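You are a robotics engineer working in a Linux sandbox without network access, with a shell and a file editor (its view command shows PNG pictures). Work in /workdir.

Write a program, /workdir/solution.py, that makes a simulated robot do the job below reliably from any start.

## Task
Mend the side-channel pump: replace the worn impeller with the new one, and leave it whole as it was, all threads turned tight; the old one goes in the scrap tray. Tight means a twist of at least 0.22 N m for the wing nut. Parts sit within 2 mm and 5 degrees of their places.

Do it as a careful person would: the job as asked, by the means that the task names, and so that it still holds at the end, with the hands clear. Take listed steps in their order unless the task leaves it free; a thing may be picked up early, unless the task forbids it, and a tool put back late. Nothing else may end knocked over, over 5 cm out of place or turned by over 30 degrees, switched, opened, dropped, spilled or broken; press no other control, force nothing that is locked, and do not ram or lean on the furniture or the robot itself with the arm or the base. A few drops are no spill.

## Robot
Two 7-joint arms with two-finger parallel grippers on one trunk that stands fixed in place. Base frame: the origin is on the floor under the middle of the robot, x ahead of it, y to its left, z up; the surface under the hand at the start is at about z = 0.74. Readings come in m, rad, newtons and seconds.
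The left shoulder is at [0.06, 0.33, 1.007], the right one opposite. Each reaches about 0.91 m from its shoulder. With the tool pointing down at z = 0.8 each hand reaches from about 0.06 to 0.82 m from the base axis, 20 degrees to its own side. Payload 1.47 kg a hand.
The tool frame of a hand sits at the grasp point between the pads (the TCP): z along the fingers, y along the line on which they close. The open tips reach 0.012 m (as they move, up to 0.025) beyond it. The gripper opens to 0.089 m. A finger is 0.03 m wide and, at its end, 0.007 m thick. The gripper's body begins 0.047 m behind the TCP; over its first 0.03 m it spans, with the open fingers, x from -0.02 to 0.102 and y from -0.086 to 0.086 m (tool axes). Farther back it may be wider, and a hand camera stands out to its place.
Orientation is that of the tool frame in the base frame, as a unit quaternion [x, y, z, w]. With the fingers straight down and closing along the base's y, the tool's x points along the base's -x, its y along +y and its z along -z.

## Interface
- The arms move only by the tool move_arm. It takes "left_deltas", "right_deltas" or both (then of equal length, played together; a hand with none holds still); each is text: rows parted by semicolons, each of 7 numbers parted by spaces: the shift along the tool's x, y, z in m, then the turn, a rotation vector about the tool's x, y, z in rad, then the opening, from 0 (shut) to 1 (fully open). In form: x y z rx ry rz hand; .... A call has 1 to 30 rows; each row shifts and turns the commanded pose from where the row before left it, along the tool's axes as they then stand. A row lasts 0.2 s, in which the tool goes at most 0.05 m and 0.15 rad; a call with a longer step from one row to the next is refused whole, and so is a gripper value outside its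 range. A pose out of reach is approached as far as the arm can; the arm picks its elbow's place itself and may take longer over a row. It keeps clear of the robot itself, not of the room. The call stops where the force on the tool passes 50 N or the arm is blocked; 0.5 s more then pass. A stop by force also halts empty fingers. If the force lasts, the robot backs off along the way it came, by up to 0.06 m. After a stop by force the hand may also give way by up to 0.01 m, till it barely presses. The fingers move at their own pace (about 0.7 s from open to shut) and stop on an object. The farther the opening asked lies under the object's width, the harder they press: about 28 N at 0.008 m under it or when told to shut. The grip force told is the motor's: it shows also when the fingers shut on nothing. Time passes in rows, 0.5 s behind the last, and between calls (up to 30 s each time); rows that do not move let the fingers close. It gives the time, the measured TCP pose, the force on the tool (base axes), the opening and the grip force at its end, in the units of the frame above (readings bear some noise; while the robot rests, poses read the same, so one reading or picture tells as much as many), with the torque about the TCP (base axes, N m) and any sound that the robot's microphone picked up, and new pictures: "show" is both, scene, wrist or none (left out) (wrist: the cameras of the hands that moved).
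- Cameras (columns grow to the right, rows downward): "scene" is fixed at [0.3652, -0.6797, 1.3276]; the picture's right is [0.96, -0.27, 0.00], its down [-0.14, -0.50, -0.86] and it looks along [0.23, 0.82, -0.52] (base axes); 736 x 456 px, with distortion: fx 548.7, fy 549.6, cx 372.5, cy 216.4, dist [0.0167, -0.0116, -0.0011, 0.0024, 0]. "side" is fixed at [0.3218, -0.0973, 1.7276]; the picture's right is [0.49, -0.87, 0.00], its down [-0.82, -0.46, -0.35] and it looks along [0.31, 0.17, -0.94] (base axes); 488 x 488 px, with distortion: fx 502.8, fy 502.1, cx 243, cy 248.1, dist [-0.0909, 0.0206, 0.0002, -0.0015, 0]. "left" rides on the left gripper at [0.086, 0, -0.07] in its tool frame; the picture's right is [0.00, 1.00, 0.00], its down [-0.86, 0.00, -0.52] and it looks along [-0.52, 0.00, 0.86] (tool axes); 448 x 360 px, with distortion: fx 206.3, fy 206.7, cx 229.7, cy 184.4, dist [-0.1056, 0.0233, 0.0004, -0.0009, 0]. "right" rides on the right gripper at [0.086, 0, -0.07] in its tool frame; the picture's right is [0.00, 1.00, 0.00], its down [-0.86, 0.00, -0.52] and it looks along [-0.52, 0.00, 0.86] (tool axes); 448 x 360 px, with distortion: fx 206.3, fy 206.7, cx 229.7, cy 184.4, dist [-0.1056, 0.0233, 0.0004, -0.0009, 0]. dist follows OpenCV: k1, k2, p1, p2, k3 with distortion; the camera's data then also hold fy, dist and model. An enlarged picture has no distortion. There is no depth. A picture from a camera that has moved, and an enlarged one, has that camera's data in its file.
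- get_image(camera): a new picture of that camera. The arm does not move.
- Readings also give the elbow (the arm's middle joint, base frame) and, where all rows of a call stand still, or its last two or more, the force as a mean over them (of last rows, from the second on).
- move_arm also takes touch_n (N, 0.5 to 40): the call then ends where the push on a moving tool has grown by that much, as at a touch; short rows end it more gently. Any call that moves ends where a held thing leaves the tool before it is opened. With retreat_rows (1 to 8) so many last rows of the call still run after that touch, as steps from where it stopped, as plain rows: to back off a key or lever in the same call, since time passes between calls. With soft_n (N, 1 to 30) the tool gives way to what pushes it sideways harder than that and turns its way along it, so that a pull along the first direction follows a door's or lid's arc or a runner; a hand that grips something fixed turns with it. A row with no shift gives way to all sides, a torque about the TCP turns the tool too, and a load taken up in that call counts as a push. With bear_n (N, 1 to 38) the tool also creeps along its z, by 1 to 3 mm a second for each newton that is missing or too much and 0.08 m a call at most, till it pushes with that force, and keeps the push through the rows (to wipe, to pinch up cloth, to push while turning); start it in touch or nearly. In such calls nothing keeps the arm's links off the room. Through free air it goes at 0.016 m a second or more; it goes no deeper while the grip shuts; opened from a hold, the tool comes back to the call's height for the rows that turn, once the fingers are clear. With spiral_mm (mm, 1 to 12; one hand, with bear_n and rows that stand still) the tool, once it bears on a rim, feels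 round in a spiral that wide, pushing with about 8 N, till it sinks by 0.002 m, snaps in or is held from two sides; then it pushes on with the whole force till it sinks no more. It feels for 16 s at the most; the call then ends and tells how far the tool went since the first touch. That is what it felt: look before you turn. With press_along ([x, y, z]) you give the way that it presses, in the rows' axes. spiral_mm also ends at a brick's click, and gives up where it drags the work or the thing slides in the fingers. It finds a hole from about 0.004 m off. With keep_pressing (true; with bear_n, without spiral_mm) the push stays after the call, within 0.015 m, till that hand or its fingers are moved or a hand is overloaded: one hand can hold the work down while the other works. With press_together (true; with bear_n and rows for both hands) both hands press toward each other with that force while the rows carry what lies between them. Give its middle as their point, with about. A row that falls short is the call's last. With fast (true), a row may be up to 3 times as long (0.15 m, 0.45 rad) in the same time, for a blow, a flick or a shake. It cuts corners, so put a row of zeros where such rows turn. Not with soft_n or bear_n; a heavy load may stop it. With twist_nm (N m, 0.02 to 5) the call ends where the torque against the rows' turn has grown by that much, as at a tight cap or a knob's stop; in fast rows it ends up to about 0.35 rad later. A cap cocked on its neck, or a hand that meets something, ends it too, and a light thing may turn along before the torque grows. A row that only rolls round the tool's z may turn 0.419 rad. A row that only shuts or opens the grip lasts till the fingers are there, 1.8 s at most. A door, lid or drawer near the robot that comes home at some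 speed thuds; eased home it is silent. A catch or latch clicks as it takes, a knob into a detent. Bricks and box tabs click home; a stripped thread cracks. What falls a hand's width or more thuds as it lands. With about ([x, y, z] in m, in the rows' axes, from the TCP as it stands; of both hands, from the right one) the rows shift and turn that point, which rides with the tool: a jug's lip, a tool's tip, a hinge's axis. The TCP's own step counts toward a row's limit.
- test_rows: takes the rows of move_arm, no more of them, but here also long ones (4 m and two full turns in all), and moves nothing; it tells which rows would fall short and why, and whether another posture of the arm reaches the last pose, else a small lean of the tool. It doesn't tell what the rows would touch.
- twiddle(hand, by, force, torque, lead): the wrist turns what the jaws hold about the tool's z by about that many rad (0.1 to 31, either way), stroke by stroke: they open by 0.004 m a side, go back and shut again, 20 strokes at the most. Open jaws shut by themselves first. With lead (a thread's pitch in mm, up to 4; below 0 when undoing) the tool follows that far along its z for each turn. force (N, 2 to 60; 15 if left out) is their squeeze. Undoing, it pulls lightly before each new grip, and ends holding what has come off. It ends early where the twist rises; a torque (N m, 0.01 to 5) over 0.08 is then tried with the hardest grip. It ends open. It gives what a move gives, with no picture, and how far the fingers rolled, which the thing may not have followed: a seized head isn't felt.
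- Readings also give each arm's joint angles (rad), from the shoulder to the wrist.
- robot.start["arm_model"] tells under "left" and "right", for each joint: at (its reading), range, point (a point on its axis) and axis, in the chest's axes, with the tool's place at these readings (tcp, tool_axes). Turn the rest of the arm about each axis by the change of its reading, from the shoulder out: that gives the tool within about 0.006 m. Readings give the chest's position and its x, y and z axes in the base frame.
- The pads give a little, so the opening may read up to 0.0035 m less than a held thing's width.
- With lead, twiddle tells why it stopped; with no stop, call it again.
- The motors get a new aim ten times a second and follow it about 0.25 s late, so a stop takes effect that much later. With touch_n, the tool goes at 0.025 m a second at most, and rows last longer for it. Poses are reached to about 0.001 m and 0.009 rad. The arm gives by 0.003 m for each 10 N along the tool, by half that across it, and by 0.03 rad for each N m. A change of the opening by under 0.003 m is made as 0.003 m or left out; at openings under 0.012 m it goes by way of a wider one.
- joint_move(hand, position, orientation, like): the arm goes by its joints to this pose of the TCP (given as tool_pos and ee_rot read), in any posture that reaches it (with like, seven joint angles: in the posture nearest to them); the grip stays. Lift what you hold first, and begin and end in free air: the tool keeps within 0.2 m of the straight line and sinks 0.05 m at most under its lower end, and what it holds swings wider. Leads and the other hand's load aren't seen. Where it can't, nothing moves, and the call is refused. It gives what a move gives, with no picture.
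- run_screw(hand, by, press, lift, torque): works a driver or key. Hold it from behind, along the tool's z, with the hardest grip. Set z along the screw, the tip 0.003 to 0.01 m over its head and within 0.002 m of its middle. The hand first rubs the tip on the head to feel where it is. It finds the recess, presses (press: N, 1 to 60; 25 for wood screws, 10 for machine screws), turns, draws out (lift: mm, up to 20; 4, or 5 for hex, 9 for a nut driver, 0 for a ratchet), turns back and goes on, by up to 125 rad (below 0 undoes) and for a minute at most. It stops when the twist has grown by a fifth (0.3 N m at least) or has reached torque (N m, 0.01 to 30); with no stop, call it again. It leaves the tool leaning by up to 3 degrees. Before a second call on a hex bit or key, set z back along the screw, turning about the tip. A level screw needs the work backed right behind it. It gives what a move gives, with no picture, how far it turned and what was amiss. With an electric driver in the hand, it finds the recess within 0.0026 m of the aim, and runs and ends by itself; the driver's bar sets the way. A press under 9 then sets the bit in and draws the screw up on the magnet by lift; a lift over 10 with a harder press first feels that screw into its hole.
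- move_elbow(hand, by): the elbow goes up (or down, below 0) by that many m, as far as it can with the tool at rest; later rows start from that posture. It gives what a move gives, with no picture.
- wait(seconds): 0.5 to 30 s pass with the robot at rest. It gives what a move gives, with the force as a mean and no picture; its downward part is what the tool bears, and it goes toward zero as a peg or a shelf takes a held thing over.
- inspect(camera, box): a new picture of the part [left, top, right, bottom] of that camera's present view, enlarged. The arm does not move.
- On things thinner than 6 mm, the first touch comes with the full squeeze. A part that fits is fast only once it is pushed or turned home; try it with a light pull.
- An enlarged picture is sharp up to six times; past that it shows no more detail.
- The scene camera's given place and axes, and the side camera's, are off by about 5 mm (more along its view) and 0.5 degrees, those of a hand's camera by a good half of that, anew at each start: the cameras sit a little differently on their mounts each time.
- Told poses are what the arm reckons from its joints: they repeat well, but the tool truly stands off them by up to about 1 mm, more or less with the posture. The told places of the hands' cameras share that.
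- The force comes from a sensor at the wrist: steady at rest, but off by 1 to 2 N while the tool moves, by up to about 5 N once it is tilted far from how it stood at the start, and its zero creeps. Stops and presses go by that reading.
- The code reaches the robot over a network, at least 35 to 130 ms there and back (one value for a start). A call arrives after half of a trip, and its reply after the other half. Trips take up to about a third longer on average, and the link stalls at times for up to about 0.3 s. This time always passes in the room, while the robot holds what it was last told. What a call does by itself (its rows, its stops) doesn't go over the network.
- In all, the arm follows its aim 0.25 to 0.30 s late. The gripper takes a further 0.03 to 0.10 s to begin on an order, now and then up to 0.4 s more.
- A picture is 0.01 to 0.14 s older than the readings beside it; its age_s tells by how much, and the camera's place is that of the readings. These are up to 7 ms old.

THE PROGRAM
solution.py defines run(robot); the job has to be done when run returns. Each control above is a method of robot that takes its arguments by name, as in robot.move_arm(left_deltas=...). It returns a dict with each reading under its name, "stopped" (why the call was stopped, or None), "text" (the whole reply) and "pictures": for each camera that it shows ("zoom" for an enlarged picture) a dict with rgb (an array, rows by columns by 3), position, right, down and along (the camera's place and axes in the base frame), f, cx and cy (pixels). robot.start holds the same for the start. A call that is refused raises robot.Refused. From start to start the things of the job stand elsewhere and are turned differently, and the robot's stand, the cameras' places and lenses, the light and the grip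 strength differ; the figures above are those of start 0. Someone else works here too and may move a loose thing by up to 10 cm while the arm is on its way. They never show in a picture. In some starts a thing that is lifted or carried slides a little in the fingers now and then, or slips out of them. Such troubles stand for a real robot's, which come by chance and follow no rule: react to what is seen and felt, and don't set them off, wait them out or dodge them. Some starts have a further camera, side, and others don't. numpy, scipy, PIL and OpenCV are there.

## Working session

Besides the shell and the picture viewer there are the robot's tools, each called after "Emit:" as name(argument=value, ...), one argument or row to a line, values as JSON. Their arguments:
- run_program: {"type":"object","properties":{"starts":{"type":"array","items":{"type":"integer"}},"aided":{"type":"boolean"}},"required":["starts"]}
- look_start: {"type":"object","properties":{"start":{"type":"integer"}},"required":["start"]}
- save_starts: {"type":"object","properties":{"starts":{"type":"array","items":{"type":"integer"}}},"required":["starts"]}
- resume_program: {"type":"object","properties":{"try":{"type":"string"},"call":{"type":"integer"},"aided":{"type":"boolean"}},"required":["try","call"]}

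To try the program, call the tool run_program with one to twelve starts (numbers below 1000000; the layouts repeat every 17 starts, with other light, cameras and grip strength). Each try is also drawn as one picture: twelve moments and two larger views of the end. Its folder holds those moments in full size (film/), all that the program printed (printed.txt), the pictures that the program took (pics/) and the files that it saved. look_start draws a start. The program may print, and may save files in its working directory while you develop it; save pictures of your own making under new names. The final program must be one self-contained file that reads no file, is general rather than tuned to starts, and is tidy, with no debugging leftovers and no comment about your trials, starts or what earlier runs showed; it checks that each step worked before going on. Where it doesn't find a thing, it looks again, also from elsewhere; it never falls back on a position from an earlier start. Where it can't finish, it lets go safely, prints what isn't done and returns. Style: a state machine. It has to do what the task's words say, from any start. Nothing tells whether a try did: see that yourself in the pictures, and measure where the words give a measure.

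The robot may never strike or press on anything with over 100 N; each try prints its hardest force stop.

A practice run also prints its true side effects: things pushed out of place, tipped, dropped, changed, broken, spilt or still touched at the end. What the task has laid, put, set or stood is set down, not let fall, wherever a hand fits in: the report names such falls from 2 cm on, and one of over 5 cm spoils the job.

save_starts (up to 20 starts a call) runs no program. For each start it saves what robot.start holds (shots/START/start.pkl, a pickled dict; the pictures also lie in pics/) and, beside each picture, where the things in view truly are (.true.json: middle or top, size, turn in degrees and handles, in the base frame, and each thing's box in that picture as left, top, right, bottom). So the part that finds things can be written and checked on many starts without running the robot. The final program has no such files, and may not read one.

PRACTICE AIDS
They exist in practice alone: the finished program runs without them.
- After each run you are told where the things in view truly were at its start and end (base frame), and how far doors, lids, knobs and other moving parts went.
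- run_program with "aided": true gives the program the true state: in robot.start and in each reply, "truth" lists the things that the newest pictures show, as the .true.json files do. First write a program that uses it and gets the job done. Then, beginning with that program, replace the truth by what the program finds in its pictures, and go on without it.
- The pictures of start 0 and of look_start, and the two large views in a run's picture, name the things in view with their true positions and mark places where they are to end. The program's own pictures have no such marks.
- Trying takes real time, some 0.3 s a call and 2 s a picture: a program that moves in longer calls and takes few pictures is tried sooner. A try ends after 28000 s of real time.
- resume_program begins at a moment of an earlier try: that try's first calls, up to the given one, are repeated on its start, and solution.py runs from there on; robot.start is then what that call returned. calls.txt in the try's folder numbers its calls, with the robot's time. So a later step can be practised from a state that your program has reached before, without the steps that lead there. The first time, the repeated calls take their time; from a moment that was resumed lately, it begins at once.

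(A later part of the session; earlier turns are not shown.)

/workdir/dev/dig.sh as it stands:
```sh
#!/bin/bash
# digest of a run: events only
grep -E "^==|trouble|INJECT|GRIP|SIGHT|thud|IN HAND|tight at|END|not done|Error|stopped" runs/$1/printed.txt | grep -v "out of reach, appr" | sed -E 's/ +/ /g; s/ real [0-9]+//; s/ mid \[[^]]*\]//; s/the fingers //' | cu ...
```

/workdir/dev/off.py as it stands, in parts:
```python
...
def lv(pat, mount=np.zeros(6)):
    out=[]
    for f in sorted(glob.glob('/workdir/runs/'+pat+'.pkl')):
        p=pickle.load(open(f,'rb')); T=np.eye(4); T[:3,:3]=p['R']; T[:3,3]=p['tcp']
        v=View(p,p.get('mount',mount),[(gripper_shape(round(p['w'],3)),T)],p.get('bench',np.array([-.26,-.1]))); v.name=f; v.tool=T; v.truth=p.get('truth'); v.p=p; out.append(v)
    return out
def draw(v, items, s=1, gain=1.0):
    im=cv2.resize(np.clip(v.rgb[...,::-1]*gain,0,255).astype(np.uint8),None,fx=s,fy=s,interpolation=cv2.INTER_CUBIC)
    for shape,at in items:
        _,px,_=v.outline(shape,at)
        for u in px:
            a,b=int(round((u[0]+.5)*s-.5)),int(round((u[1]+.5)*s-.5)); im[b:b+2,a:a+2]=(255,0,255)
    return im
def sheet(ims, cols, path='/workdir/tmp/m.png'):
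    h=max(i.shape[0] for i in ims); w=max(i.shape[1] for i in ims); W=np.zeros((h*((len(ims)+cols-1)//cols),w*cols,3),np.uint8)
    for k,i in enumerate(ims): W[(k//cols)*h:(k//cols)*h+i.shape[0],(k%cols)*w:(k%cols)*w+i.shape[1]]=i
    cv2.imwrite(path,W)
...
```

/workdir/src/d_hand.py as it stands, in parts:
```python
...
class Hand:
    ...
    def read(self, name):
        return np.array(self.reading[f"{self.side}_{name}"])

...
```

```bash
cd /workdir && ls runs; for s in 103 106; do echo "#### $s"; dev/dig.sh 019_start$s 170 | head -90; done
```

```text
002_start10
003_start1
004_start0
005_start0
006_start0
007_start0
008_start10
009_start10
010_start10
012_start10
013_start10
014_start0
014_start10
015_start0
016_start18
016_start36
016_start63
017_start18
018_start18
019_start103
019_start106
019_start111
019_start113
019_start117
019_start118
#### 103
== survey call 0 t=None
 SIGHT pump True [668.5 49.5 740. ] y0.0 t0.0 low 739.9 [([0.67, 0.05, 0.808], -90.0, 0)]
== calibrate call 13 t=14.7
== undo_nuts call 28 t=28.2
== undo_nuts call 65 t=124.3
== lift_cover call 103 t=217.4
 SIGHT cover True [670.3 51.1 788.5] y-0.5 t0.5 low 787.9 [([0.67, 0.05, 0.808], -90.0, 0)]
 GRIP cover left w36 pitch -0 play 20 slant 0 wind 324 lean 0 gap 10.2
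== lift_plate call 115 t=237.2
 SIGHT port plate True [670. 51.5 782.8] y-0.3 t0.3 low 782.4 [([0.67, 0.05, 0.793], -90.0, 0)]
 GRIP port plate left w42 pitch -0 play 20 slant 0 wind 324 lean 0 gap 9.9
== scrap_worn call 127 t=259.5
 SIGHT worn impeller True [670.4 52.1 770. ] y-0.1 t0.3 low 769.9 [([0.67, 0.05, 0.784], -90.0, 0)]
 GRIP worn impeller left w24 pitch -0 play 20 slant 0 wind 324 lean 0 gap 3.4
 INJECT worn impeller row 1
trouble: the worn impeller slipped out of (injected)
== scrap_worn call 137 t=280.2
 SIGHT worn impeller False [([0.556, -0.076, 0.758], 102.0, 145)]
 SIGHT worn impeller True [551.4 -84. 769.3] y124.5 t144.9 low 740.0 [([0.556, -0.076, 0.758], 102.0, 145)]
 GRIP worn impeller right w62 pitch 125 play 20 slant 20 wind 157 lean 0 gap 7.3
 SIGHT worn impeller True [480.9 -93.2 740. ] y45.3 t0.0 low 740.0 [([0.48, -0.091, 0.754], -105.0, 0)]
 GRIP worn impeller right w24 pitch -0 play 20 slant 0 wind 34 lean 0 gap 20.0
 SIGHT worn impeller True [ 687.5 -305.2 744. ] y14.4 t0.0 low 744.0 [([0.688, -0.302, 0.758], -136.0, 0)]
== fit_new call 175 t=352.3
 SIGHT new impeller True [ 612. -132.8 740. ] y19.4 t0.0 low 740.0 [([0.611, -0.13, 0.754], 169.0, 0)]
 GRIP new impeller right w24 pitch -0 play 20 slant 0 wind 30 lean 0 gap 20.0
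 INJECT new impeller row 2
 ! 186 move_arm ['heard: thud']
trouble: the new impeller slipped out of (injected)
== fit_new call 187 t=376.0
 SIGHT new impeller False [([0.59, -0.145, 0.754], 164.0, 0)]
 SIGHT new impeller True [ 590.6 -147.9 740. ] y13.5 t0.0 low 740.0 [([0.59, -0.145, 0.754], 164.0, 0)]
 GRIP new impeller right w24 pitch -0 play 20 slant 0 wind 35 lean 0 gap 20.0
 SIGHT new impeller True [538.6 -43.1 740. ] y24.6 t0.0 low 740.0 [([0.539, -0.044, 0.754], 175.0, 0)]
 GRIP new impeller left w24 pitch -0 play 20 slant 0 wind 323 lean 0 gap 20.0
 IN HAND True new impeller [ 0.23 -0.46 41.78] askew 0.3
 SIGHT new impeller True [670.3 51.4 770.1] y0.9 t0.2 low 769.9 [([0.67, 0.05, 0.784], 151.0, 0)]
== fit_plate call 222 t=442.2
 SIGHT port plate True [419.8 0.2 740. ] y-18.1 t0.0 low 739.9 [([0.42, -0.001, 0.749], -108.0, 0)]
 GRIP port plate left w42 pitch -0 play 20 slant 0 wind 324 lean 0 gap 20.0
 IN HAND True port plate [-0.48 0.59 32.2 ] askew 0.0
 SIGHT port plate True [669.9 51. 782.5] y-0.3 t0.2 low 782.4 [([0.67, 0.05, 0.793], -90.0, 0)]
== fit_cover call 240 t=469.5
 SIGHT cover True [645.9 256.5 740. ] y16.7 t0.0 low 740.0 [([0.646, 0.255, 0.759], -73.0, 0)]
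 GRIP cover left w36 pitch -0 play 20 slant 0 wind 324 lean 0 gap 20.0
 IN HAND True cover [-0.53 0.26 45.83] askew 0.1
 SIGHT cover True [669.8 51.4 788.8] y0.2 t0.3 low 788.4 [([0.67, 0.05, 0.808], -90.0, 0)]
== run_nuts_on call 258 t=495.0
 SIGHT wing nut True [525.6 46.9 740. ] y-97.3 t0.0 low 740.0 [([0.54, 0.136, 0.75], -101.0, 0), ([0.526, 0.046, 0.75], -97.0, 0)]
 GRIP wing nut left w17 pitch -0 play 20 slant 0 wind 294 lean 0 gap 17.8
 INJECT wing nut row 8
trouble: the wing nut slipped out of (injected)
== run_nuts_on call 266 t=511.6
 SIGHT wing nut False [([0.54, 0.136, 0.75], -101.0, 0), ([0.537, -0.017, 0.75], -124.0, 0)]
 SIGHT wing nut True [537.2 -15.8 740. ] y-124.6 t0.0 low 740.0 [([0.54, 0.136, 0.75], -101.0, 0), ([0.537, -0.017, 0.75], -124.0, 0)]
 GRIP wing nut left w17 pitch -0 play 20 slant 0 wind 271 lean 0 gap 18.7
 IN HAND True wing nut [ 0.55 -1.01 26.56] askew 0.2
== run_nuts_on call 310 t=610.5
 SIGHT wing nut True [539.3 137.3 740. ] y-100.8 t0.0 low 740.0 [([0.54, 0.136, 0.75], -101.0, 0), ([0.67, -0.012, 0.819], 170.0, 0)]
 GRIP wing nut left w17 pitch -0 play 20 slant 0 wind 101 lean 0 gap 20.0
 INJECT wing nut row 3
 ! 320 move_arm ['heard: thud']
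trouble: the wing nut slipped out of (injected)
== run_nuts_on call 321 t=630.0
 SIGHT wing nut False [([0.628, 0.121, 0.76], 27.0, 0), ([0.67, -0.012, 0.819], 170.0, 0)]
 SIGHT wing nut False [([0.628, 0.121, 0.76], 27.0, 0), ([0.67, -0.012, 0.819], 170.0, 0)]
 SIGHT wing nut True [627.4 122.7 749.5] y26.6 t0.2 low 749.4 [([0.628, 0.121, 0.76], 27.0, 0), ([0.67, -0.012, 0.819], 170.0, 0)]
 GRIP wing nut left w39 pitch 35 play 20 slant 35 wind 136 lean 0 gap 0.6
 SIGHT wing nut True [524.6 30.6 740. ] y-33.0 t0.0 low 740.0 [([0.525, 0.029, 0.75], -33.0, 0), ([0.67, -0.012, 0.819], 170.0, 0)]
 GRIP wing nut left w39 pitch 12 play 20 slant 12 wind 89 lean 0 gap 20.0
 SIGHT wing nut True [524.8 45.2 740. ] y-32.1 t0.0 low 740.0 [([0.525, 0.044, 0.75], -32.0, 0), ([0.67, -0.012, 0.819], 170.0, 0)]
 GRIP wing nut left w39 pitch 12 play 20 slant 12 wind 89 lean 0 gap 14.3
 SIGHT wing nut True [524.1 44.9 740. ] y-33.0 t0.0 low 740.0 [([0.524, 0.044, 0.75], -33.0, 0), ([0.67, -0.012, 0.819], 170.0, 0)]
 GRIP wing nut left w39 pitch 12 play 20 slant 12 wind 88 lean 0 gap 15.1
 SIGHT wing nut True [523.8 46.2 740. ] y-33.6 t0.0 low 740.0 [([0.524, 0.045, 0.75], -33.0, 0), ([0.67, -0.012, 0.819], 170.0, 0)]
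 GRIP wing nut left w39 pitch 12 play 20 slant 12 wind 87 lean 0 gap 14.6
 SIGHT wing nut True [524.1 45.5 740. ] y-34.2 t0.0 low 740.0 [([0.524, 0.044, 0.75], -34.0, 0), ([0.67, -0.012, 0.819], 170.0, 0)]
trouble: the wing nut can't be got squarely into the left hand
== run_nuts_on call 400 t=795.3
 SIGHT wing nut True [524.1 45.2 740. ] y-34.2 t0.0 low 740.0 [([0.524, 0.044, 0.75], -34.0, 0), ([0.67, -0.012, 0.819], 170.0, 0)]
 GRIP wing nut left w39 pitch 12 play 20 slant 12 wind 87 lean 0 gap 15.8
 SIGHT wing nut True [524.4 45.9 740. ] y-34.2 t0.0 low 740.0 [([0.525, 0.044, 0.75], -34.0, 0), ([0.67, -0.012, 0.819], 170.0, 0)]
 GRIP wing nut left w39 pitch 12 play 20 slant 12 wind 87 lean 0 gap 15.3
 SIGHT wing nut True [524.8 45.3 740. ] y-34.7 t0.0 low 740.0 [([0.525, 0.044, 0.75], -34.0, 0), ([0.67, -0.012, 0.819], 170.0, 0)]
 GRIP wing nut left w39 pitch 12 play 20 slant 12 wind 86 lean 0 gap 16.2
 SIGHT wing nut True [524.4 45.5 740. ] y-35.2 t0.0 low 740.0 [([0.525, 0.044, 0.75], -35.0, 0), ([0.67, -0.012, 0.819], 170.0, 0)]
 GRIP wing nut left w39 pitch 12 play 20 slant 12 wind 86 lean 0 gap 16.4
 SIGHT wing nut True [523.7 45.8 740. ] y-35.6 t0.0 low 740.0 [([0.524, 0.044, 0.75], -35.0, 0), ([0.67, -0.012, 0.819], 170.0, 0)]
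 GRIP wing nut left w39 pitch 12 play 20 slant 12 wind 86 lean 0 gap 16.5
 SIGHT wing nut True [524.5 45.7 740. ] y-36.4 t0.0 low 740.0 [([0.525, 0.044, 0.75], -36.0, 0), ([0.67, -0.012, 0.819], 170.0, 0)]
#### 106
== survey call 0 t=None
 SIGHT pump True [718.5 252.7 739.9] y0.5 t0.0 low 739.9 [([0.72, 0.25, 0.808], -90.0, 0)]
== calibrate call 13 t=14.3
== undo_nuts call 28 t=28.1
 INJECT wing nut row 0
trouble: the wing nut slipped out of (injected)
== undo_nuts call 63 t=114.1
 SIGHT wing nut False [([0.72, 0.312, 0.818], -90.0, 0), ([0.609, 0.174, 0.747], -52.0, 119)]
 SIGHT wing nut True [616.1 180.7 751.9] y126.8 t119.0 low 740.0 [([0.72, 0.312, 0.818], -90.0, 0), ([0.609, 0.174, 0.747], -52.0, 119)]
 GRIP wing nut left w39 pitch 119 play 20 slant 0 wind 54 lean 0 gap -3.5
trouble: met something on their way to the wing nut
== undo_nuts call 80 t=149.1
 SIGHT wing nut True [616.6 181.2 751.7] y127.0 t116.8 low 740.0 [([0.72, 0.312, 0.818], -90.0, 0), ([0.609, 0.174, 0.747], -52.0, 119)]
 GRIP wing nut left w39 pitch 119 play 20 slant 2 wind 54 lean 0 gap -3.5
trouble: met something on their way to the wing nut
== undo_nuts call 89 t=162.2
 SIGHT wing nut True [616.4 180.7 751.7] y129.1 t116.2 low 740.0 [([0.72, 0.312, 0.818], -90.0, 0), ([0.609, 0.174, 0.747], -52.0, 119)]
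 GRIP wing nut left w39 pitch -119 play 20 slant 3 wind 235 lean 0 gap -3.4
trouble: met something on their way to the wing nut
not done: take the wing nuts off; take the cover off; take the port plate off; put the worn impeller in the scrap tray; put the new impeller on the shaft; put the port pl
END 99 177.4
```

```bash
cd /workdir && for s in 111 113 117 118; do echo "#### $s"; dev/dig.sh 019_start$s 190 | tail -32; done; ls runs/019_start106 | head -80
```

```text
#### 111
 GRIP cover left w36 pitch -0 play 20 slant 0 wind 322 lean 0 gap 20.0
 INJECT cover row 7
trouble: the cover slipped out of (injected)
== fit_cover call 238 t=603.7
 SIGHT cover False [([0.516, 0.137, 0.775], -97.0, 25)]
 SIGHT cover True [522.6 132.5 758.2] y-7.2 t24.9 low 740.0 [([0.516, 0.137, 0.775], -97.0, 25)]
 GRIP cover left w36 pitch -0 play 20 slant 25 wind 318 lean 0 gap 14.1
 IN HAND True cover [ 0.31 -0.24 46.4 ] askew 0.2
 SIGHT cover True [620. 100. 788.1] y-0.2 t0.7 low 787.3 [([0.62, 0.1, 0.808], -90.0, 0)]
== run_nuts_on call 266 t=647.7
 SIGHT wing nut True [466. 94.2 740. ] y-146.7 t0.0 low 740.0 [([0.506, 0.041, 0.75], -118.0, 0), ([0.466, 0.094, 0.75], -147.0, 0)]
 GRIP wing nut left w17 pitch -0 play 20 slant 0 wind 63 lean 0 gap 13.7
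 INJECT wing nut row 5
trouble: the wing nut slipped out of (injected)
== run_nuts_on call 276 t=668.1
 SIGHT wing nut False [([0.504, 0.041, 0.75], -118.0, 0), ([0.518, 0.043, 0.749], -142.0, 87)]
 SIGHT wing nut False [([0.504, 0.041, 0.75], -118.0, 0), ([0.518, 0.043, 0.749], -142.0, 87)]
 SIGHT wing nut False [([0.504, 0.041, 0.75], -118.0, 0), ([0.518, 0.043, 0.749], -142.0, 87)]
 SIGHT wing nut False [([0.504, 0.041, 0.75], -118.0, 0), ([0.518, 0.043, 0.749], -142.0, 87)]
 SIGHT wing nut True [523.9 34.3 748.4] y117.5 t86.3 low 740.0 [([0.504, 0.041, 0.75], -118.0, 0), ([0.518, 0.043, 0.749], -142.0, 87)]
 GRIP wing nut left w39 pitch -80 play 10 slant 22 wind 160 lean 0 gap -10.7
trouble: met something on their way to the wing nut
== run_nuts_on call 320 t=906.6
 SIGHT wing nut True [524. 34.4 748.4] y117.8 t86.4 low 740.0 [([0.504, 0.041, 0.75], -118.0, 0), ([0.518, 0.043, 0.749], -142.0, 87)]
 GRIP wing nut left w39 pitch -80 play 10 slant 22 wind 161 lean 0 gap -11.0
trouble: met something on their way to the wing nut
== run_nuts_on call 330 t=925.5
 SIGHT wing nut True [523.8 34.6 748.4] y118.1 t86.5 low 740.0 [([0.504, 0.041, 0.75], -118.0, 0), ([0.518, 0.043, 0.749], -142.0, 87)]
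 GRIP wing nut left w39 pitch -80 play 10 slant 23 wind 161 lean 0 gap -11.2
trouble: met something on their way to the wing nut
not done: screw the wing nuts on; tighten the wing nuts
END 341 947.5
#### 113
 GRIP worn impeller left w24 pitch 24 play 20 slant 40 wind 39 lean 0 gap 13.1
 SIGHT worn impeller False [([0.51, -0.06, 0.754], -87.0, 0)]
 SIGHT worn impeller False [([0.51, -0.06, 0.754], -87.0, 0)]
 SIGHT worn impeller False [([0.51, -0.06, 0.754], -87.0, 0)]
 SIGHT worn impeller False [([0.51, -0.06, 0.754], -87.0, 0)]
 SIGHT worn impeller False [([0.51, -0.06, 0.754], -87.0, 0)]
 SIGHT worn impeller False [([0.51, -0.06, 0.754], -87.0, 0)]
 SIGHT worn impeller False [([0.51, -0.06, 0.754], -87.0, 0)]
 SIGHT worn impeller False [([0.51, -0.06, 0.754], -87.0, 0)]
trouble: the worn impeller wasn't found
== scrap_worn call 259 t=680.3
 SIGHT worn impeller False [([0.51, -0.06, 0.754], -87.0, 0)]
 SIGHT worn impeller False [([0.51, -0.06, 0.754], -87.0, 0)]
 SIGHT worn impeller False [([0.51, -0.06, 0.754], -87.0, 0)]
 SIGHT worn impeller False [([0.51, -0.06, 0.754], -87.0, 0)]
 SIGHT worn impeller False [([0.51, -0.06, 0.754], -87.0, 0)]
 SIGHT worn impeller False [([0.51, -0.06, 0.754], -87.0, 0)]
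 SIGHT worn impeller False [([0.51, -0.06, 0.754], -87.0, 0)]
 SIGHT worn impeller False [([0.51, -0.06, 0.754], -87.0, 0)]
trouble: the worn impeller wasn't found
== scrap_worn call 341 t=958.0
 SIGHT worn impeller False [([0.51, -0.06, 0.754], -87.0, 0)]
 SIGHT worn impeller False [([0.51, -0.06, 0.754], -87.0, 0)]
 SIGHT worn impeller False [([0.51, -0.06, 0.754], -87.0, 0)]
 SIGHT worn impeller False [([0.51, -0.06, 0.754], -87.0, 0)]
 SIGHT worn impeller False [([0.51, -0.06, 0.754], -87.0, 0)]
 SIGHT worn impeller False [([0.51, -0.06, 0.754], -87.0, 0)]
 SIGHT worn impeller False [([0.51, -0.06, 0.754], -87.0, 0)]
 SIGHT worn impeller False [([0.51, -0.06, 0.754], -87.0, 0)]
trouble: the worn impeller wasn't found
not done: put the worn impeller in the scrap tray; put the new impeller on the shaft; put the port plate back; put the cover back; screw the wing nuts on; tighten the wing nuts
END 425 1243.5
#### 117
== fit_plate call 293 t=698.0
 SIGHT port plate True [569.7 361.3 740. ] y21.5 t0.0 low 740.0 [([0.571, 0.36, 0.749], -68.0, 0)]
 GRIP port plate left w42 pitch -0 play 20 slant 0 wind 38 lean 0 gap 20.0
 IN HAND True port plate [ 0.41 0.77 31.06] askew 0.6
 SIGHT port plate True [618.8 149.2 783.8] y-0.3 t0.4 low 783.5 [([0.62, 0.15, 0.793], -90.0, 0)]
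== fit_cover call 311 t=723.9
 SIGHT cover True [449.7 14.3 740. ] y-2.0 t0.0 low 740.0 [([0.452, 0.015, 0.759], -92.0, 0)]
 GRIP cover left w36 pitch -0 play 20 slant 0 wind 47 lean 0 gap 20.0
 IN HAND True cover [ 0.14 0.29 44.91] askew 0.8
 SIGHT cover True [619.4 149.8 789.2] y-0.2 t0.1 low 789.0 [([0.621, 0.15, 0.808], -90.0, 0)]
== run_nuts_on call 325 t=746.1
 SIGHT wing nut False [([0.494, 0.244, 0.75], -12.0, 0), ([0.527, 0.161, 0.75], -6.0, 0)]
 SIGHT wing nut True [526.7 161.1 740. ] y-6.4 t0.0 low 740.0 [([0.494, 0.244, 0.75], -12.0, 0), ([0.527, 0.161, 0.75], -6.0, 0)]
 GRIP wing nut left w17 pitch -0 play 20 slant 0 wind 193 lean 0 gap 6.1
 INJECT wing nut row 1
trouble: the wing nut slipped out of (injected)
== run_nuts_on call 340 t=771.8
 SIGHT wing nut False [([0.494, 0.244, 0.75], -12.0, 0), ([0.557, 0.106, 0.754], -45.0, 142)]
 SIGHT wing nut False [([0.494, 0.244, 0.75], -12.0, 0), ([0.557, 0.106, 0.754], -45.0, 142)]
 SIGHT wing nut True [558.2 111.4 762.6] y123.3 t142.9 low 740.0 [([0.494, 0.244, 0.75], -12.0, 0), ([0.557, 0.106, 0.754], -45.0, 142)]
 GRIP wing nut left w39 pitch 135 play 20 slant 22 wind 72 lean 0 gap 4.8
trouble: met something on their way to the wing nut
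== run_nuts_on call 366 t=857.6
 SIGHT wing nut True [558.4 111.6 762.7] y121.9 t142.8 low 740.0 [([0.494, 0.244, 0.75], -12.0, 0), ([0.557, 0.106, 0.754], -45.0, 142)]
 GRIP wing nut left w39 pitch 135 play 20 slant 22 wind 71 lean 0 gap 4.6
trouble: met something on their way to the wing nut
== run_nuts_on call 374 t=872.0
 SIGHT wing nut True [558.4 110.7 762.7] y122.8 t144.5 low 740.0 [([0.494, 0.244, 0.75], -12.0, 0), ([0.557, 0.106, 0.754], -45.0, 142)]
 GRIP wing nut left w39 pitch 135 play 20 slant 22 wind 71 lean 0 gap 4.2
trouble: met something on their way to the wing nut
not done: screw the wing nuts on; tighten the wing nuts
END 383 888.6
#### 118
== survey call 0 t=None
 SIGHT pump True [618.5 50.5 740.1] y-0.3 t0.0 low 740.0 [([0.62, 0.05, 0.808], -90.0, 0)]
== calibrate call 14 t=18.1
== undo_nuts call 29 t=30.7
== undo_nuts call 66 t=127.6
 INJECT wing nut row 0
trouble: the wing nut slipped out of (injected)
== undo_nuts call 102 t=211.8
 SIGHT wing nut False [([0.62, 0.112, 0.825], -95.0, 0), ([0.495, 0.12, 0.75], -91.0, 0)]
 SIGHT wing nut False [([0.62, 0.112, 0.825], -95.0, 0), ([0.495, 0.12, 0.75], -91.0, 0)]
 SIGHT wing nut True [619.9 113.3 814.7] y-95.8 t0.1 low 814.7 [([0.62, 0.112, 0.825], -95.0, 0), ([0.495, 0.12, 0.75], -91.0, 0)]
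trouble: a wing nut doesn't turn freely
== undo_nuts call 125 t=300.1
trouble: didn't close on the wing nut
== undo_nuts call 133 t=311.4
trouble: a wing nut doesn't turn freely
not done: take the wing nuts off; take the cover off; take the port plate off; put the worn impeller in the scrap tray; put the new impeller on the shaft; put the port plate back; put the co
END 144 328.0
calls.txt
film
film.png
pics
printed.txt
solution.py
state_0000_survey.pkl
state_0013_calibrate.pkl
state_0028_undo_nuts.pkl
state_0063_undo_nuts.pkl
state_0080_undo_nuts.pkl
state_0089_undo_nuts.pkl
v001.pkl
v002.pkl
v003.pkl
v004.pkl
v005.pkl
v006.pkl
v007.pkl
v008.pkl
v009.pkl
v010.pkl
v011.pkl
v012.pkl
v013.pkl
v014.pkl
v015.pkl
v016.pkl
v017.pkl
v018.pkl
v019.pkl
v020.pkl
v021.pkl
v022.pkl
v023.pkl
v024.pkl
v025.pkl
```

```bash
cd /workdir && grep -n "INJECT" runs/019_start118/printed.txt; awk 'NR>=95' runs/019_start118/printed.txt | grep -vE "match|recog" | cut -c1-200 | sed -n 1,120p
```

```text
122:   INJECT wing nut row 0
    #74 144.7 l stroke<take_nut_off n10 p[620.1 111.6 836.9] u291.3 l0.6 F[-1.1 -3.   0. ] Tz-0.02 w16.9 e78 j[ 0.9  0.7 -0.6] 
    #75 147.6 l reach_for<stroke n9 p[620.7 112.9 837.5] u110.5 l0.1 F[-0.2  0.   0. ] Tz0.01 w46.8 e7 j[ 0.4  0.6 -0.1] 
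    #76 150.6 l stroke<take_nut_off n10 p[620.1 111.7 836.6] u291.9 l0.3 F[-1.6 -2.2  0.2] Tz-0.03 w16.9 e79 j[ 0.9  0.7 -0.7] 
    #77 153.4 l reach_for<stroke n9 p[619.8 112.7 837.1] u111.4 l0.2 F[-0.6 -0.2 -0.1] Tz0.01 w46.8 e6 j[ 0.4  0.6 -0.1] 
    #78 156.4 l stroke<take_nut_off n10 p[620.3 112.2 838. ] u292.1 l0.4 F[-3.  -0.9  0.3] Tz-0.01 w16.9 e79 j[ 0.9  0.7 -0.7] 
    #79 159.2 l reach_for<stroke n9 p[621.  113.5 838.7] u111.8 l0.1 F[0.1 0.6 0.1] Tz0.01 w46.8 e6 j[ 0.4  0.6 -0.1] 
    #80 162.3 l stroke<take_nut_off n10 p[620.2 112.5 838.3] u292.2 l0.3 F[-0.5  2.  -0.1] Tz-0.02 w16.9 e79 j[ 0.9  0.7 -0.7] 
    #81 165.1 l reach_for<stroke n9 p[620.3 111.6 838.7] u111.8 l0.2 F[-0.4  0.7  0.1] Tz0.0 w46.8 e6 j[ 0.4  0.6 -0.1] 
    #82 168.1 l stroke<take_nut_off n10 p[620.1 111.2 839. ] u292.8 l0.3 F[ 0.8 -3.3 -0.3] Tz-0.03 w16.9 e77 j[ 0.9  0.7 -0.6] 
    #83 171.7 l reach_for<stroke n9 p[619.9 112.1 839. ] u112.1 l0.5 F[-0.3  0.3  0.2] Tz0.01 w46.8 e7 j[ 0.4  0.6 -0.1] 
    #84 174.7 l stroke<take_nut_off n10 p[620.2 111.7 840.9] u293.6 l0.5 F[-2.5 -2.6  0.4] Tz-0.03 w16.9 e75 j[ 0.9  0.7 -0.6] 
    #85 177.3 l reach_for<stroke n9 p[620.  113.4 840.7] u112.9 l0.2 F[-0.4  0.   0.4] Tz0.0 w46.8 e5 j[ 0.4  0.6 -0. ] 
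    #86 180.5 l stroke<take_nut_off n10 p[620.2 112.2 840.3] u293.8 l0.2 F[-0.7 -0.5  0. ] Tz-0.01 w16.9 e77 j[ 0.9  0.7 -0.6] 
    #87 183.1 l reach_for<stroke n9 p[620.2 112.6 840.7] u113.5 l0.1 F[-0.1 -0.1  0.2] Tz0.01 w46.8 e6 j[ 0.4  0.6 -0.1] 
    #88 186.1 l stroke<take_nut_off n10 p[620.4 111.4 841.2] u294.2 l0.2 F[-0.7 -2.2  0.1] Tz-0.01 w16.9 e77 j[ 0.9  0.7 -0.6] 
    #89 188.8 l reach_for<stroke n9 p[621.1 112.5 841.1] u113.4 l0.3 F[0.  0.3 0.5] Tz0.01 w46.8 e6 j[ 0.4  0.6 -0.1] 
    #90 191.7 l stroke<take_nut_off n10 p[620.  112.3 841.9] u294.8 l0.6 F[ 3.1 -1.2  0. ] Tz-0.02 w16.9 e77 j[ 0.9  0.7 -0.6] 
    #91 192.9 l shift<comes_off n3 p[619.9 112.3 841.9] u294.8 l0.6 F[ 6.28 -2.39 -6.49] Tz-0.02 w16.9 e77 j[ 0.9  0.7 -0.6] 
    #92 193.7 l comes_off<take_nut_off n1 p[620.  112.3 841.9] u294.8 l0.5 F[ 2.7 -1.2  0. ] Tz-0.01 w16.9 e77 j[ 0.9  0.7 -0.6] 
    #93 196.5 l reach_for<stroke n9 p[619.6 112.  842.8] u114.0 l0.3 F[-0.3  0.1  0.3] Tz0.01 w46.8 e6 j[ 0.4  0.6 -0. ] 
    #94 199.5 l stroke<take_nut_off n10 p[620.1 111.  841.3] u295.8 l0.4 F[ 1.2 -3.5 -0.1] Tz-0.02 w16.9 e78 j[ 0.9  0.7 -0.7] 
    #95 200.7 l shift<comes_off n3 p[620.1 111.  841.3] u295.8 l0.3 F[ 4.26 -4.   -5.77] Tz-0.01 w16.9 e78 j[ 0.9  0.7 -0.7] 
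    #96 201.6 l comes_off<take_nut_off n1 p[620.1 111.  841.3] u295.8 l0.4 F[ 0.7 -2.7  0.3] Tz0.0 w16.9 e78 j[ 0.9  0.7 -0.7] 
    #97 204.4 l reach_for<stroke n9 p[619.6 113.3 842.2] u114.7 l0.4 F[-0.2  0.1 -0.5] Tz0.01 w46.8 e5 j[ 0.4  0.6 -0.1] 
    #98 207.4 l stroke<take_nut_off n10 p[620.9 112.  842.6] u296.4 l0.4 F[-2.1 -0.3  0.2] Tz0.01 w16.9 e77 j[ 0.9  0.7 -0.6] 
    #99 208.6 l shift<comes_off n3 p[620.8 112.6 846.8] u296.1 l0.2 F[-0.13  0.15 -0.13] Tz0.01 w16.9 e77 j[ 0.9  0.7 -0.6] 
    #100 209.6 l travel<set_down n2 p[620.8 112.2 876.8] u296.2 l0.2 F[-0.2 -0.2 -0.1] Tz0.01 w16.9 e73 j[ 0.9  0.6 -0.7] 
   INJECT wing nut row 0
    #101 210.8 l travel<set_down n3 p[582.2 186.  876.8] u296.1 l0.0 F[-0.5  0.7  0.9] Tz0.01 w28.9 e70 j[ 0.9  0.4 -0.8] 
trouble: the wing nut slipped out of the fingers (injected)
    #102 211.8 l set_jaws<empty_hands n1 p[582.7 186.1 877.2] u296.2 l0.0 F[-0.32  0.05  0.13] Tz0.01 w46.8 e70 j[ 0.9  0.4 -0.8] 
== undo_nuts call 102 t=211.8 real 304
    #103 213.4 l travel<hover n4 p[582.6 185.7 876.8] u325.4 l0.1 F[-0.4  0.2 -0.1] Tz0.0 w88.9 e85 j[ 1.   0.5 -0.9] 
   view 17 #104 left close_views<sight j[ 1.02  0.48 -0.86  1.86  0.43  1.    2.24]
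   SIGHT wing nut False [([0.62, 0.112, 0.825], -95.0, 0), ([0.495, 0.12, 0.75], -91.0, 0)]
    #105 218.3 l travel<hover n3 p[581.8 185.7 970.5] u324.8 l0.3 F[0.  0.4 0.1] Tz0.01 w88.9 e66 j[ 1.1  0.4 -0.9] 
   view 18 #106 left overlook<search j[ 1.07  0.36 -0.93  1.73  0.3   1.21  2.32]
   view 19 #107 left spots<search j[ 1.07  0.36 -0.93  1.73  0.3   1.21  2.32]
   view 20 #108 left spots<search j[ 1.07  0.36 -0.93  1.73  0.3   1.21  2.32]
   view 21 #109 left spots<search j[ 1.07  0.36 -0.93  1.73  0.3   1.21  2.32]
   view 22 #110 left spots<search j[ 1.07  0.36 -0.93  1.73  0.3   1.21  2.32]
    #111 243.0 l travel<rest n7 p[579.9 479.3 968.2] u324.6 l0.4 F[-0.7  0.3  0. ] Tz0.01 w88.9 e88 j[ 0.6  0.4 -1.1] 
    #112 246.6 r travel<hover n11 p[ 842.2 -102.2  876.8] u35.3 l26.0 F[-0.2  0.5  0.2] Tz-0.03 w88.9 e15 j[0.2 1.1 0.3] 
   view 23 #114 right look<close_views j[ 0.18  1.15  0.28  0.7  -0.31  0.86 -2.42]
   view 24 #114 right close_views<sight j[ 0.18  1.15  0.28  0.7  -0.31  0.86 -2.42]
   SIGHT wing nut False [([0.62, 0.112, 0.825], -95.0, 0), ([0.495, 0.12, 0.75], -91.0, 0)]
    #115 253.4 r travel<rest n11 p[ 581.5 -481.5  971.1] u34.9 l0.1 F[-0.5  0.1 -0.2] Tz-0.01 w88.9 e13 j[-0.5  0.2  0.2] 
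    #116 256.8 l travel<hover n13 p[579.9 480.2 969. ] u35.1 l0.4 F[-0.6  0.   0.3] Tz0.01 w88.9 e19 j[ 0.   0.3 -0.3] 
    #117 259.4 l travel<hover n10 p[620.7  51.2 918.1] u34.8 l0.3 F[-0.3  0.5  0.3] Tz0.01 w88.9 e4 j[ 0.5  0.6 -0. ] 
   view 25 #118 left spots<search j[ 0.5   0.58 -0.04  1.38  0.02  1.19 -2.54]
   view 26 #119 left spots<search j[ 0.5   0.58 -0.04  1.38  0.02  1.19 -2.54]
    #120 292.6 l travel<hover n2 p[620.1 110.1 877.8] u35.1 l0.4 F[-0.3 -0.2  0.7] Tz0.01 w88.9 e6 j[ 0.4  0.5 -0.1] 
   view 27 #121 left close_views<sight j[ 0.42  0.52 -0.06  1.59  0.04  1.02 -2.56]
   SIGHT wing nut True [619.9 113.3 814.7] y-95.8 t0.1 mid [619.9 113.2 825.1] low 814.7 [([0.62, 0.112, 0.825], -95.0, 0), ([0.495, 0.12, 0.75], -91.0, 0)]
    #122 294.9 l reach_for<stroke n5 p[620.1 111.7 876.7] u105.6 l0.2 F[-0.1  0.3  0.1] Tz0.0 w47.3 e29 j[ 0.6  0.5 -0.3] 
    #123 296.1 l reach_for<stroke n3 p[620.1 113.3 843.3] u105.2 l0.3 F[-0.4  0.1  1. ] Tz0.01 w47.3 e30 j[ 0.6  0.6 -0.3] 
    #124 298.5 l stroke<take_nut_off n10 p[622.9 110.4 841.6] u169.3 l0.5 F[-7.5  4.9  2. ] Tz-0.03 w16.9 e54 j[ 0.7  0.6 -0.5] STOP
trouble: a wing nut doesn't turn freely
    #125 300.1 l set_jaws<empty_hands n1 p[622.9 110.5 841.7] u169.4 l0.5 F[-0.25  0.2   0.22] Tz0.01 w46.3 e54 j[ 0.7  0.6 -0.5] 
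== undo_nuts call 125 t=300.1 real 462
    #126 300.9 l travel<hover n1 p[624.7 107.3 877.8] u169.6 l0.9 F[-0.4  0.  -0.7] Tz0.01 w46.3 e50 j[ 0.7  0.6 -0.5] 
    #127 302.7 l travel<hover n6 p[625.5 106.4 878.8] u34.4 l1.1 F[-0.6  0.4  0.3] Tz0.01 w88.9 e4 j[ 0.4  0.5 -0. ] 
    #128 303.6 l travel<hover n1 p[620.  113.6 877.3] u35.5 l0.3 F[-0.1  0.4  0.3] Tz0.01 w88.9 e4 j[ 0.4  0.5 -0. ] 
   view 28 #129 left see_on_stud<take_nut_off j[ 0.4   0.52 -0.04  1.6   0.03  1.02 -2.54]
    #130 306.4 l reach_for<stroke n7 p[619.9 112.7 877.1] u150.8 l0.1 F[-0.1  0.2  0. ] Tz0.01 w46.3 e43 j[ 0.7  0.6 -0.4] 
    #131 307.6 l reach_for<stroke n3 p[620.5 113.9 841.6] u150.6 l0.3 F[-0.4  0.2  0. ] Tz0.01 w46.3 e45 j[ 0.7  0.6 -0.4] 
    #132 310.0 l stroke<take_nut_off n10 p[606.8 113.1 839.3] u217.8 l1.4 F[-16.4   6.3   2.7] Tz-0.14 w26.5 e72 j[ 0.9  0.6 -0.6] STOP
trouble: the fingers didn't close on the wing nut
    #133 311.4 l set_jaws<empty_hands n1 p[606.7 113.2 839.4] u217.8 l1.2 F[-0.53  0.42  0.29] Tz0.01 w46.8 e72 j[ 0.9  0.6 -0.6] 
== undo_nuts call 133 t=311.4 real 475
    #134 312.2 l travel<hover n1 p[613.  110.7 879.2] u218.0 l0.5 F[-0.2  0.3 -0.3] Tz0.01 w46.8 e68 j[ 0.9  0.6 -0.6] 
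    #135 313.8 l travel<hover n5 p[613.2 110.1 879.9] u325.1 l0.2 F[-0.3  0.8  0.2] Tz0.0 w88.9 e113 j[ 1.1  0.7 -1. ] 
    #136 314.6 l travel<hover n1 p[620.3 112.8 876.6] u324.9 l0.2 F[-0.3  0.1  0.3] Tz0.01 w88.9 e112 j[ 1.1  0.8 -1. ] 
      * 137 move_elbow left [ 0.43  0.52 -0.07  1.59  0.04  1.03  2.51]
      ! 137 move_elbow ['left hand out of reach, approached as far as the arm can: row 1']
   view 29 #138 left see_on_stud<take_nut_off j[ 0.43  0.52 -0.07  1.59  0.04  1.03  2.51]
    #139 319.3 l reach_for<stroke n9 p[619.7 112.2 876.7] u154.5 l0.3 F[-0.4 -0.6  0.2] Tz0.0 w47.3 e44 j[0.  0.6 0.4] 
    #140 320.5 l reach_for<stroke n3 p[620.7 113.1 841.7] u154.5 l0.3 F[-0.3  0.3  0.2] Tz0.01 w47.3 e45 j[0.1 0.6 0.4] 
    #141 322.9 l stroke<take_nut_off n10 p[603.8 105.5 838.5] u224.8 l1.5 F[-12.7  -2.8   1. ] Tz0.06 w15.6 e23 j[0.2 0.6 0.2] STOP
trouble: a wing nut doesn't turn freely
    #142 324.6 l set_jaws<empty_hands n1 p[604.2 105.6 838. ] u224.8 l1.6 F[-2.64 -0.75  0.34] Tz0.01 w46.3 e23 j[0.2 0.6 0.2] 
    #143 325.5 l travel<rest n1 p[610.2 109.7 879.3] u224.3 l1.1 F[-0.5  0.5  0.1] Tz0.01 w46.3 e21 j[0.2 0.5 0.2] 
    #144 328.0 l travel<rest n9 p[578.9 479.2 971.3] u224.7 l0.3 F[-0.5  0.3  0.1] Tz0.01 w46.3 e6 j[-0.2  0.2 -0.1] 
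not done: take the wing nuts off; take the cover off; take the port plate off; put the worn impeller in the scrap tray; put the new impeller on the shaft; put the port plate back; put the cover back; 
END 144 328.0 real 490
```

```bash
cd /workdir && grep -nE -A9 "GRIP wing nut left w39 pitch 135" runs/019_start117/printed.txt | grep -vE "match|recog" | cut -c1-220 | head -24; echo; grep -nE -A8 "GRIP wing nut" runs/019_start106/printed.txt | grep -vE "match|recog" | cut -c1-220 | head -30; grep -n "view" runs/019_start117/printed.txt | tail -5;  grep -n "view" runs/019_start106/printed.txt | tail -5; cat dev/off.py
```

```text
535:   GRIP wing nut left w39 pitch 135 play 20 slant 22 wind 72 lean 0 gap 4.8
536-    #364 850.9 l travel<take n10 p[500.  107.4 877. ] u73.6 l21.7 F[ 0.1  0.1 -0.1] Tz-0.01 w58.4 e5 j[-0.1  0.   0.5] 
537-    #365 856.4 l take<bring n24 p[541.3 100.7 773.6] u72.3 l21.8 F[0.  0.4 0.4] Tz-0.01 w58.4 e38 j[0.1 0.4 0.2] STOP
538-    #366 857.6 l take<bring n3 p[498.7 106.7 876.3] u73.9 l21.9 F[ 0.2  0.  -0.3] Tz0.01 w58.4 e5 j[-0.1  0.   0.6] 
539-trouble: the fingers met something on their way to the wing nut
540-== run_nuts_on call 366 t=857.6 real 1327
541-    #367 859.7 l travel<hover n7 p[557.4 104.8 877. ] u34.9 l0.3 F[-0.1  0.3 -0.2] Tz0.0 w88.4 e54 j[-0.1  0.4  0.6] 
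542-   view 92 #368 left close_views<sight j[-0.11  0.41  0.6   1.85 -0.28  0.97 -2.34]
544-    #369 861.5 l travel<hover n4 p[557.6 104.8 877.9] u124.9 l0.1 F[0.3 0.2 0.3] Tz0.0 w88.4 e30 j[0.1 0.4 0.4] 
--
550:   GRIP wing nut left w39 pitch 135 play 20 slant 22 wind 71 lean 0 gap 4.6
551-    #372 865.1 l travel<take n10 p[498.6 108.7 876.3] u72.5 l22.6 F[ 0.2  0.4 -0.1] Tz-0.02 w58.4 e2 j[0.  0.  0.4] 
552-    #373 870.6 l take<bring n24 p[539.7  99.6 773.9] u71.4 l22.3 F[-0.2  0.5  0.9] Tz0.0 w58.4 e28 j[0.2 0.4 0.2] STOP
553-    #374 872.0 l take<bring n3 p[498.5 108.6 876.9] u72.6 l22.5 F[ 0.   0.2 -0.1] Tz-0.01 w58.4 e2 j[0.  0.  0.5] 
554-trouble: the fingers met something on their way to the wing nut
555-== run_nuts_on call 374 t=872.0 real 1343
556-    #375 874.0 l travel<hover n7 p[556.7 106.2 877.4] u34.9 l0.4 F[0.2 0.1 0.2] Tz0.0 w88.4 e45 j[-0.   0.4  0.5] 
557-   view 94 #376 left close_views<sight j[-0.04  0.38  0.52  1.87 -0.22  0.94 -2.38]
559-    #377 875.8 l travel<hover n4 p[556.5 106.4 876.3] u124.8 l0.3 F[ 0.1  0.3 -0.1] Tz-0.01 w88.4 e24 j[0.2 0.4 0.3] 
--
565:   GRIP wing nut left w39 pitch 135 play 20 slant 22 wind 71 lean 0 gap 4.2
566-    #380 879.4 l travel<take n10 p[497.9 104.4 877. ] u73.1 l22.5 F[ 0.4  0.2 -0.1] Tz-0.01 w58.4 e2 j[0.1 0.  0.4] 
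567-    #381 885.0 l take<bring n24 p[540.3  98.7 773.4] u71.2 l22.2 F[-0.2  0.8  1.3] Tz-0.02 w58.4 e24 j[0.3 0.4 0.1] STOP
568-    #382 886.2 l take<bring n3 p[497.5 105.8 876.1] u72.6 l22.2 F[-0.1  0.2 -0.4] Tz0.0 w58.4 e3 j[0.1 0.  0.4] 

108:   GRIP wing nut left w39 pitch 119 play 20 slant 0 wind 54 lean 0 gap -3.5
109-    #77 141.7 l travel<take n8 p[608.5 173.9 877.3] u53.7 l0.1 F[-0.1 -0.1  0.4] Tz-0.01 w58.9 e46 j[-0.1  0.5  0.5] 
110-    #78 142.5 l travel<take n1 p[605.5 173.3 876.7] u53.6 l0.1 F[0.  0.1 0.8] Tz-0.01 w58.9 e45 j[-0.1  0.5  0.5] 
111-    #79 147.8 l take<put_aside n23 p[604.7 170.5 774.2] u53.8 l0.8 F[-0.1  0.4  1.3] Tz-0.01 w58.9 e56 j[-0.1  0.6  0.4] STOP
112-    #80 149.1 l take<put_aside n3 p[603.9 173.6 876.6] u53.5 l0.4 F[-0.2  0.   0.8] Tz0.0 w58.9 e45 j[-0.1  0.4  0.5] 
113-trouble: the fingers met something on their way to the wing nut
114-== undo_nuts call 80 t=149.1 real 223
115-    #81 150.3 l travel<hover n3 p[608.5 175.  876.5] u35.2 l0.3 F[-0.6 -0.3  0.8] Tz0.0 w88.8 e52 j[-0.2  0.5  0.5] 
116-   view 22 #82 left close_views<sight j[-0.17  0.48  0.53  1.74 -0.27  1.   -2.35]
--
124:   GRIP wing nut left w39 pitch 119 play 20 slant 2 wind 54 lean 0 gap -3.5
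125-    #86 154.7 l travel<take n4 p[608.4 173.9 876.2] u53.4 l0.4 F[ 0.  -0.1  0.7] Tz0.0 w58.9 e45 j[-0.1  0.5  0.5] 
126-    #87 155.4 l travel<take n1 p[608.6 175.7 877.8] u53.3 l2.4 F[-0.4  0.1  0.4] Tz0.0 w58.9 e50 j[-0.1  0.5  0.5] 
127-    #88 160.8 l take<put_aside n23 p[607.9 173.4 773.9] u54.0 l2.3 F[-0.5  0.3  2.8] Tz-0.02 w58.9 e60 j[-0.1  0.6  0.4] STOP
128-    #89 162.2 l take<put_aside n3 p[607.2 175.7 877.2] u53.7 l1.9 F[-0.1 -0.2  0.6] Tz-0.01 w58.9 e49 j[-0.1  0.5  0.5] 
129-trouble: the fingers met something on their way to the wing nut
130-== undo_nuts call 89 t=162.2 real 238
131-    #90 163.4 l travel<hover n3 p[610.4 175.8 875.7] u34.5 l0.2 F[0.1 0.1 0.6] Tz0.0 w88.8 e53 j[-0.2  0.5  0.5] 
132-   view 24 #91 left close_views<sight j[-0.17  0.48  0.53  1.73 -0.28  1.   -2.35]
--
140:   GRIP wing nut left w39 pitch -119 play 20 slant 3 wind 235 lean 0 gap -3.4
141-    #95 167.8 l travel<take n5 p[609.3 174.9 876.9] u234.1 l0.1 F[0.3 0.  0.8] Tz0.0 w58.9 e2 j[ 0.3  0.4 -0. ] 
142-    #96 168.7 l travel<take n1 p[610.1 175.2 877.3] u234.3 l2.5 F[0.1 0.  0.7] Tz0.0 w58.9 e0 j[ 0.3  0.4 -0. ] 
143-    #97 174.0 l take<put_aside n23 p[606.7 173.2 774.5] u234.5 l2.8 F[-0.4  0.3  2.6] Tz-0.01 w58.9 e0 j[ 0.3  0.6 -0. ] STOP
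144-    #98 175.2 l take<put_aside n3 p[609.6 175.1 876.4] u234.3 l2.9 F[-0.2  0.1 -0.1] Tz0.0 w58.9 e1 j[ 0.3  0.4 -0. ] 
145-trouble: the fingers met something on their way to the wing nut
146-    #99 177.4 l travel<rest n8 p[580.7 479.5 968.6] u234.0 l0.4 F[ 0.4 -0.5  0.9] Tz-0.02 w58.9 e16 j[-0.   0.3 -0.3] 
147-not done: take the wing nuts off; take the cover off; take the port plate off; put the worn impeller in the scrap tray; put the new impeller on the shaft; put the port plate back; put the cover back; screw the wing n
148-END 99 177.4 real 253
531:   view 91 #363 left close_views<sight j[ 0.03  0.37  0.44  1.87 -0.19  0.94 -0.83]
542:   view 92 #368 left close_views<sight j[-0.11  0.41  0.6   1.85 -0.28  0.97 -2.34]
546:   view 93 #371 left close_views<sight j[ 0.1   0.36  0.36  1.86 -0.15  0.94 -0.86]
557:   view 94 #376 left close_views<sight j[-0.04  0.38  0.52  1.87 -0.22  0.94 -2.38]
561:   view 95 #379 left close_views<sight j[ 0.17  0.35  0.28  1.86 -0.11  0.94 -0.88]
104:   view 21 #76 left close_views<sight j[ 0.31  0.42 -0.04  1.74  0.02  0.98  0.94]
116:   view 22 #82 left close_views<sight j[-0.17  0.48  0.53  1.74 -0.27  1.   -2.35]
120:   view 23 #85 left close_views<sight j[ 0.05  0.43  0.27  1.75 -0.14  0.98 -0.88]
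132:   view 24 #91 left close_views<sight j[-0.17  0.48  0.53  1.73 -0.28  1.   -2.35]
136:   view 25 #94 left close_views<sight j[ 0.05  0.43  0.26  1.75 -0.14  0.98 -0.87]
import pickle, glob, sys, time, os
os.environ['OMP_NUM_THREADS']='1'
src=''.join(open(f'/workdir/src/{n}.py').read() for n in (os.environ.get('SRC') or 'a_head b_shapes c_view').split())
exec(src)
np.set_printoptions(precision=2, suppress=True, linewidth=160)
def lv(pat, mount=np.zeros(6)):
    out=[]
    for f in sorted(glob.glob('/workdir/runs/'+pat+'.pkl')):
        p=pickle.load(open(f,'rb')); T=np.eye(4); T[:3,:3]=p['R']; T[:3,3]=p['tcp']
        v=View(p,p.get('mount',mount),[(gripper_shape(round(p['w'],3)),T)],p.get('bench',np.array([-.26,-.1]))); v.name=f; v.tool=T; v.truth=p.get('truth'); v.p=p; out.append(v)
    return out
def draw(v, items, s=1, gain=1.0):
    im=cv2.resize(np.clip(v.rgb[...,::-1]*gain,0,255).astype(np.uint8),None,fx=s,fy=s,interpolation=cv2.INTER_CUBIC)
    for shape,at in items:
        _,px,_=v.outline(shape,at)
        for u in px:
            a,b=int(round((u[0]+.5)*s-.5)),int(round((u[1]+.5)*s-.5)); im[b:b+2,a:a+2]=(255,0,255)
    return im
def sheet(ims, cols, path='/workdir/tmp/m.png'):
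    h=max(i.shape[0] for i in ims); w=max(i.shape[1] for i in ims); W=np.zeros((h*((len(ims)+cols-1)//cols),w*cols,3),np.uint8)
    for k,i in enumerate(ims): W[(k//cols)*h:(k//cols)*h+i.shape[0],(k%cols)*w:(k%cols)*w+i.shape[1]]=i
    cv2.imwrite(path,W)
def fmt(at): return f'{at[:3,3]*1e3} yaw {heading(at)/DEG:.1f} tilt {tilt(at)/DEG:.1f}'
```

```bash
cd /workdir && cat > tmp/v2.py <<'E'
exec(open('/workdir/dev/off.py').read())
ims=[draw(lv(a)[0],[],gain=1.3) for a in sys.argv[2:]]
sheet([cv2.resize(i,(560,450)) for i in ims],int(sys.argv[1]))
E
python tmp/v2.py 3 019_start117/v092 019_start117/v093 019_start106/v022 019_start106/v023 019_start111/v0{90,91} 2>&1 | tail -3; ls runs/019_start111 | tail -3
```

```text
    ims=[draw(lv(a)[0],[],gain=1.3) for a in sys.argv[2:]]
              ~~~~~^^^
IndexError: list index out of range
v084.pkl
v085.pkl
v086.pkl
```

View /workdir/tmp/m.png

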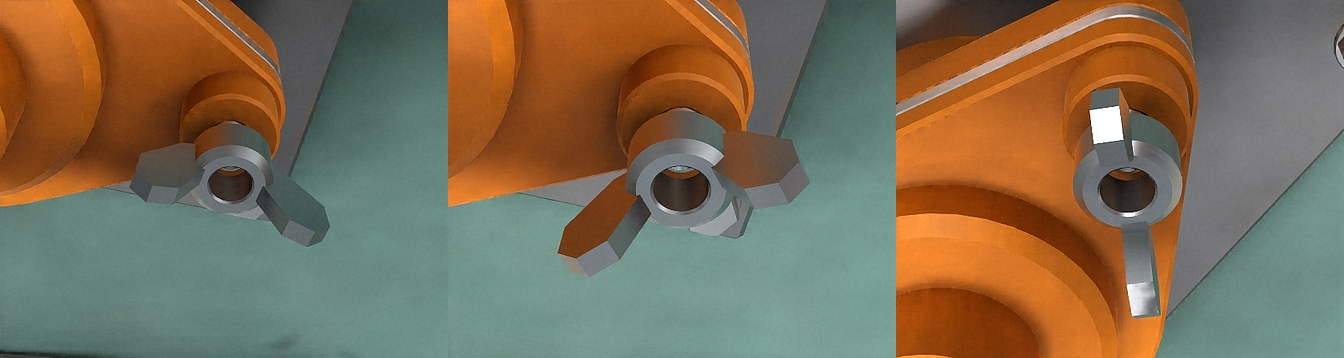

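```bash
cd /workdir && python tmp/v2.py 3 019_start117/v092 019_start117/v093 019_start106/v022 019_start106/v023 019_start111/v0{85,86} 2>&1 | tail -3
```

```text
(no output)
```

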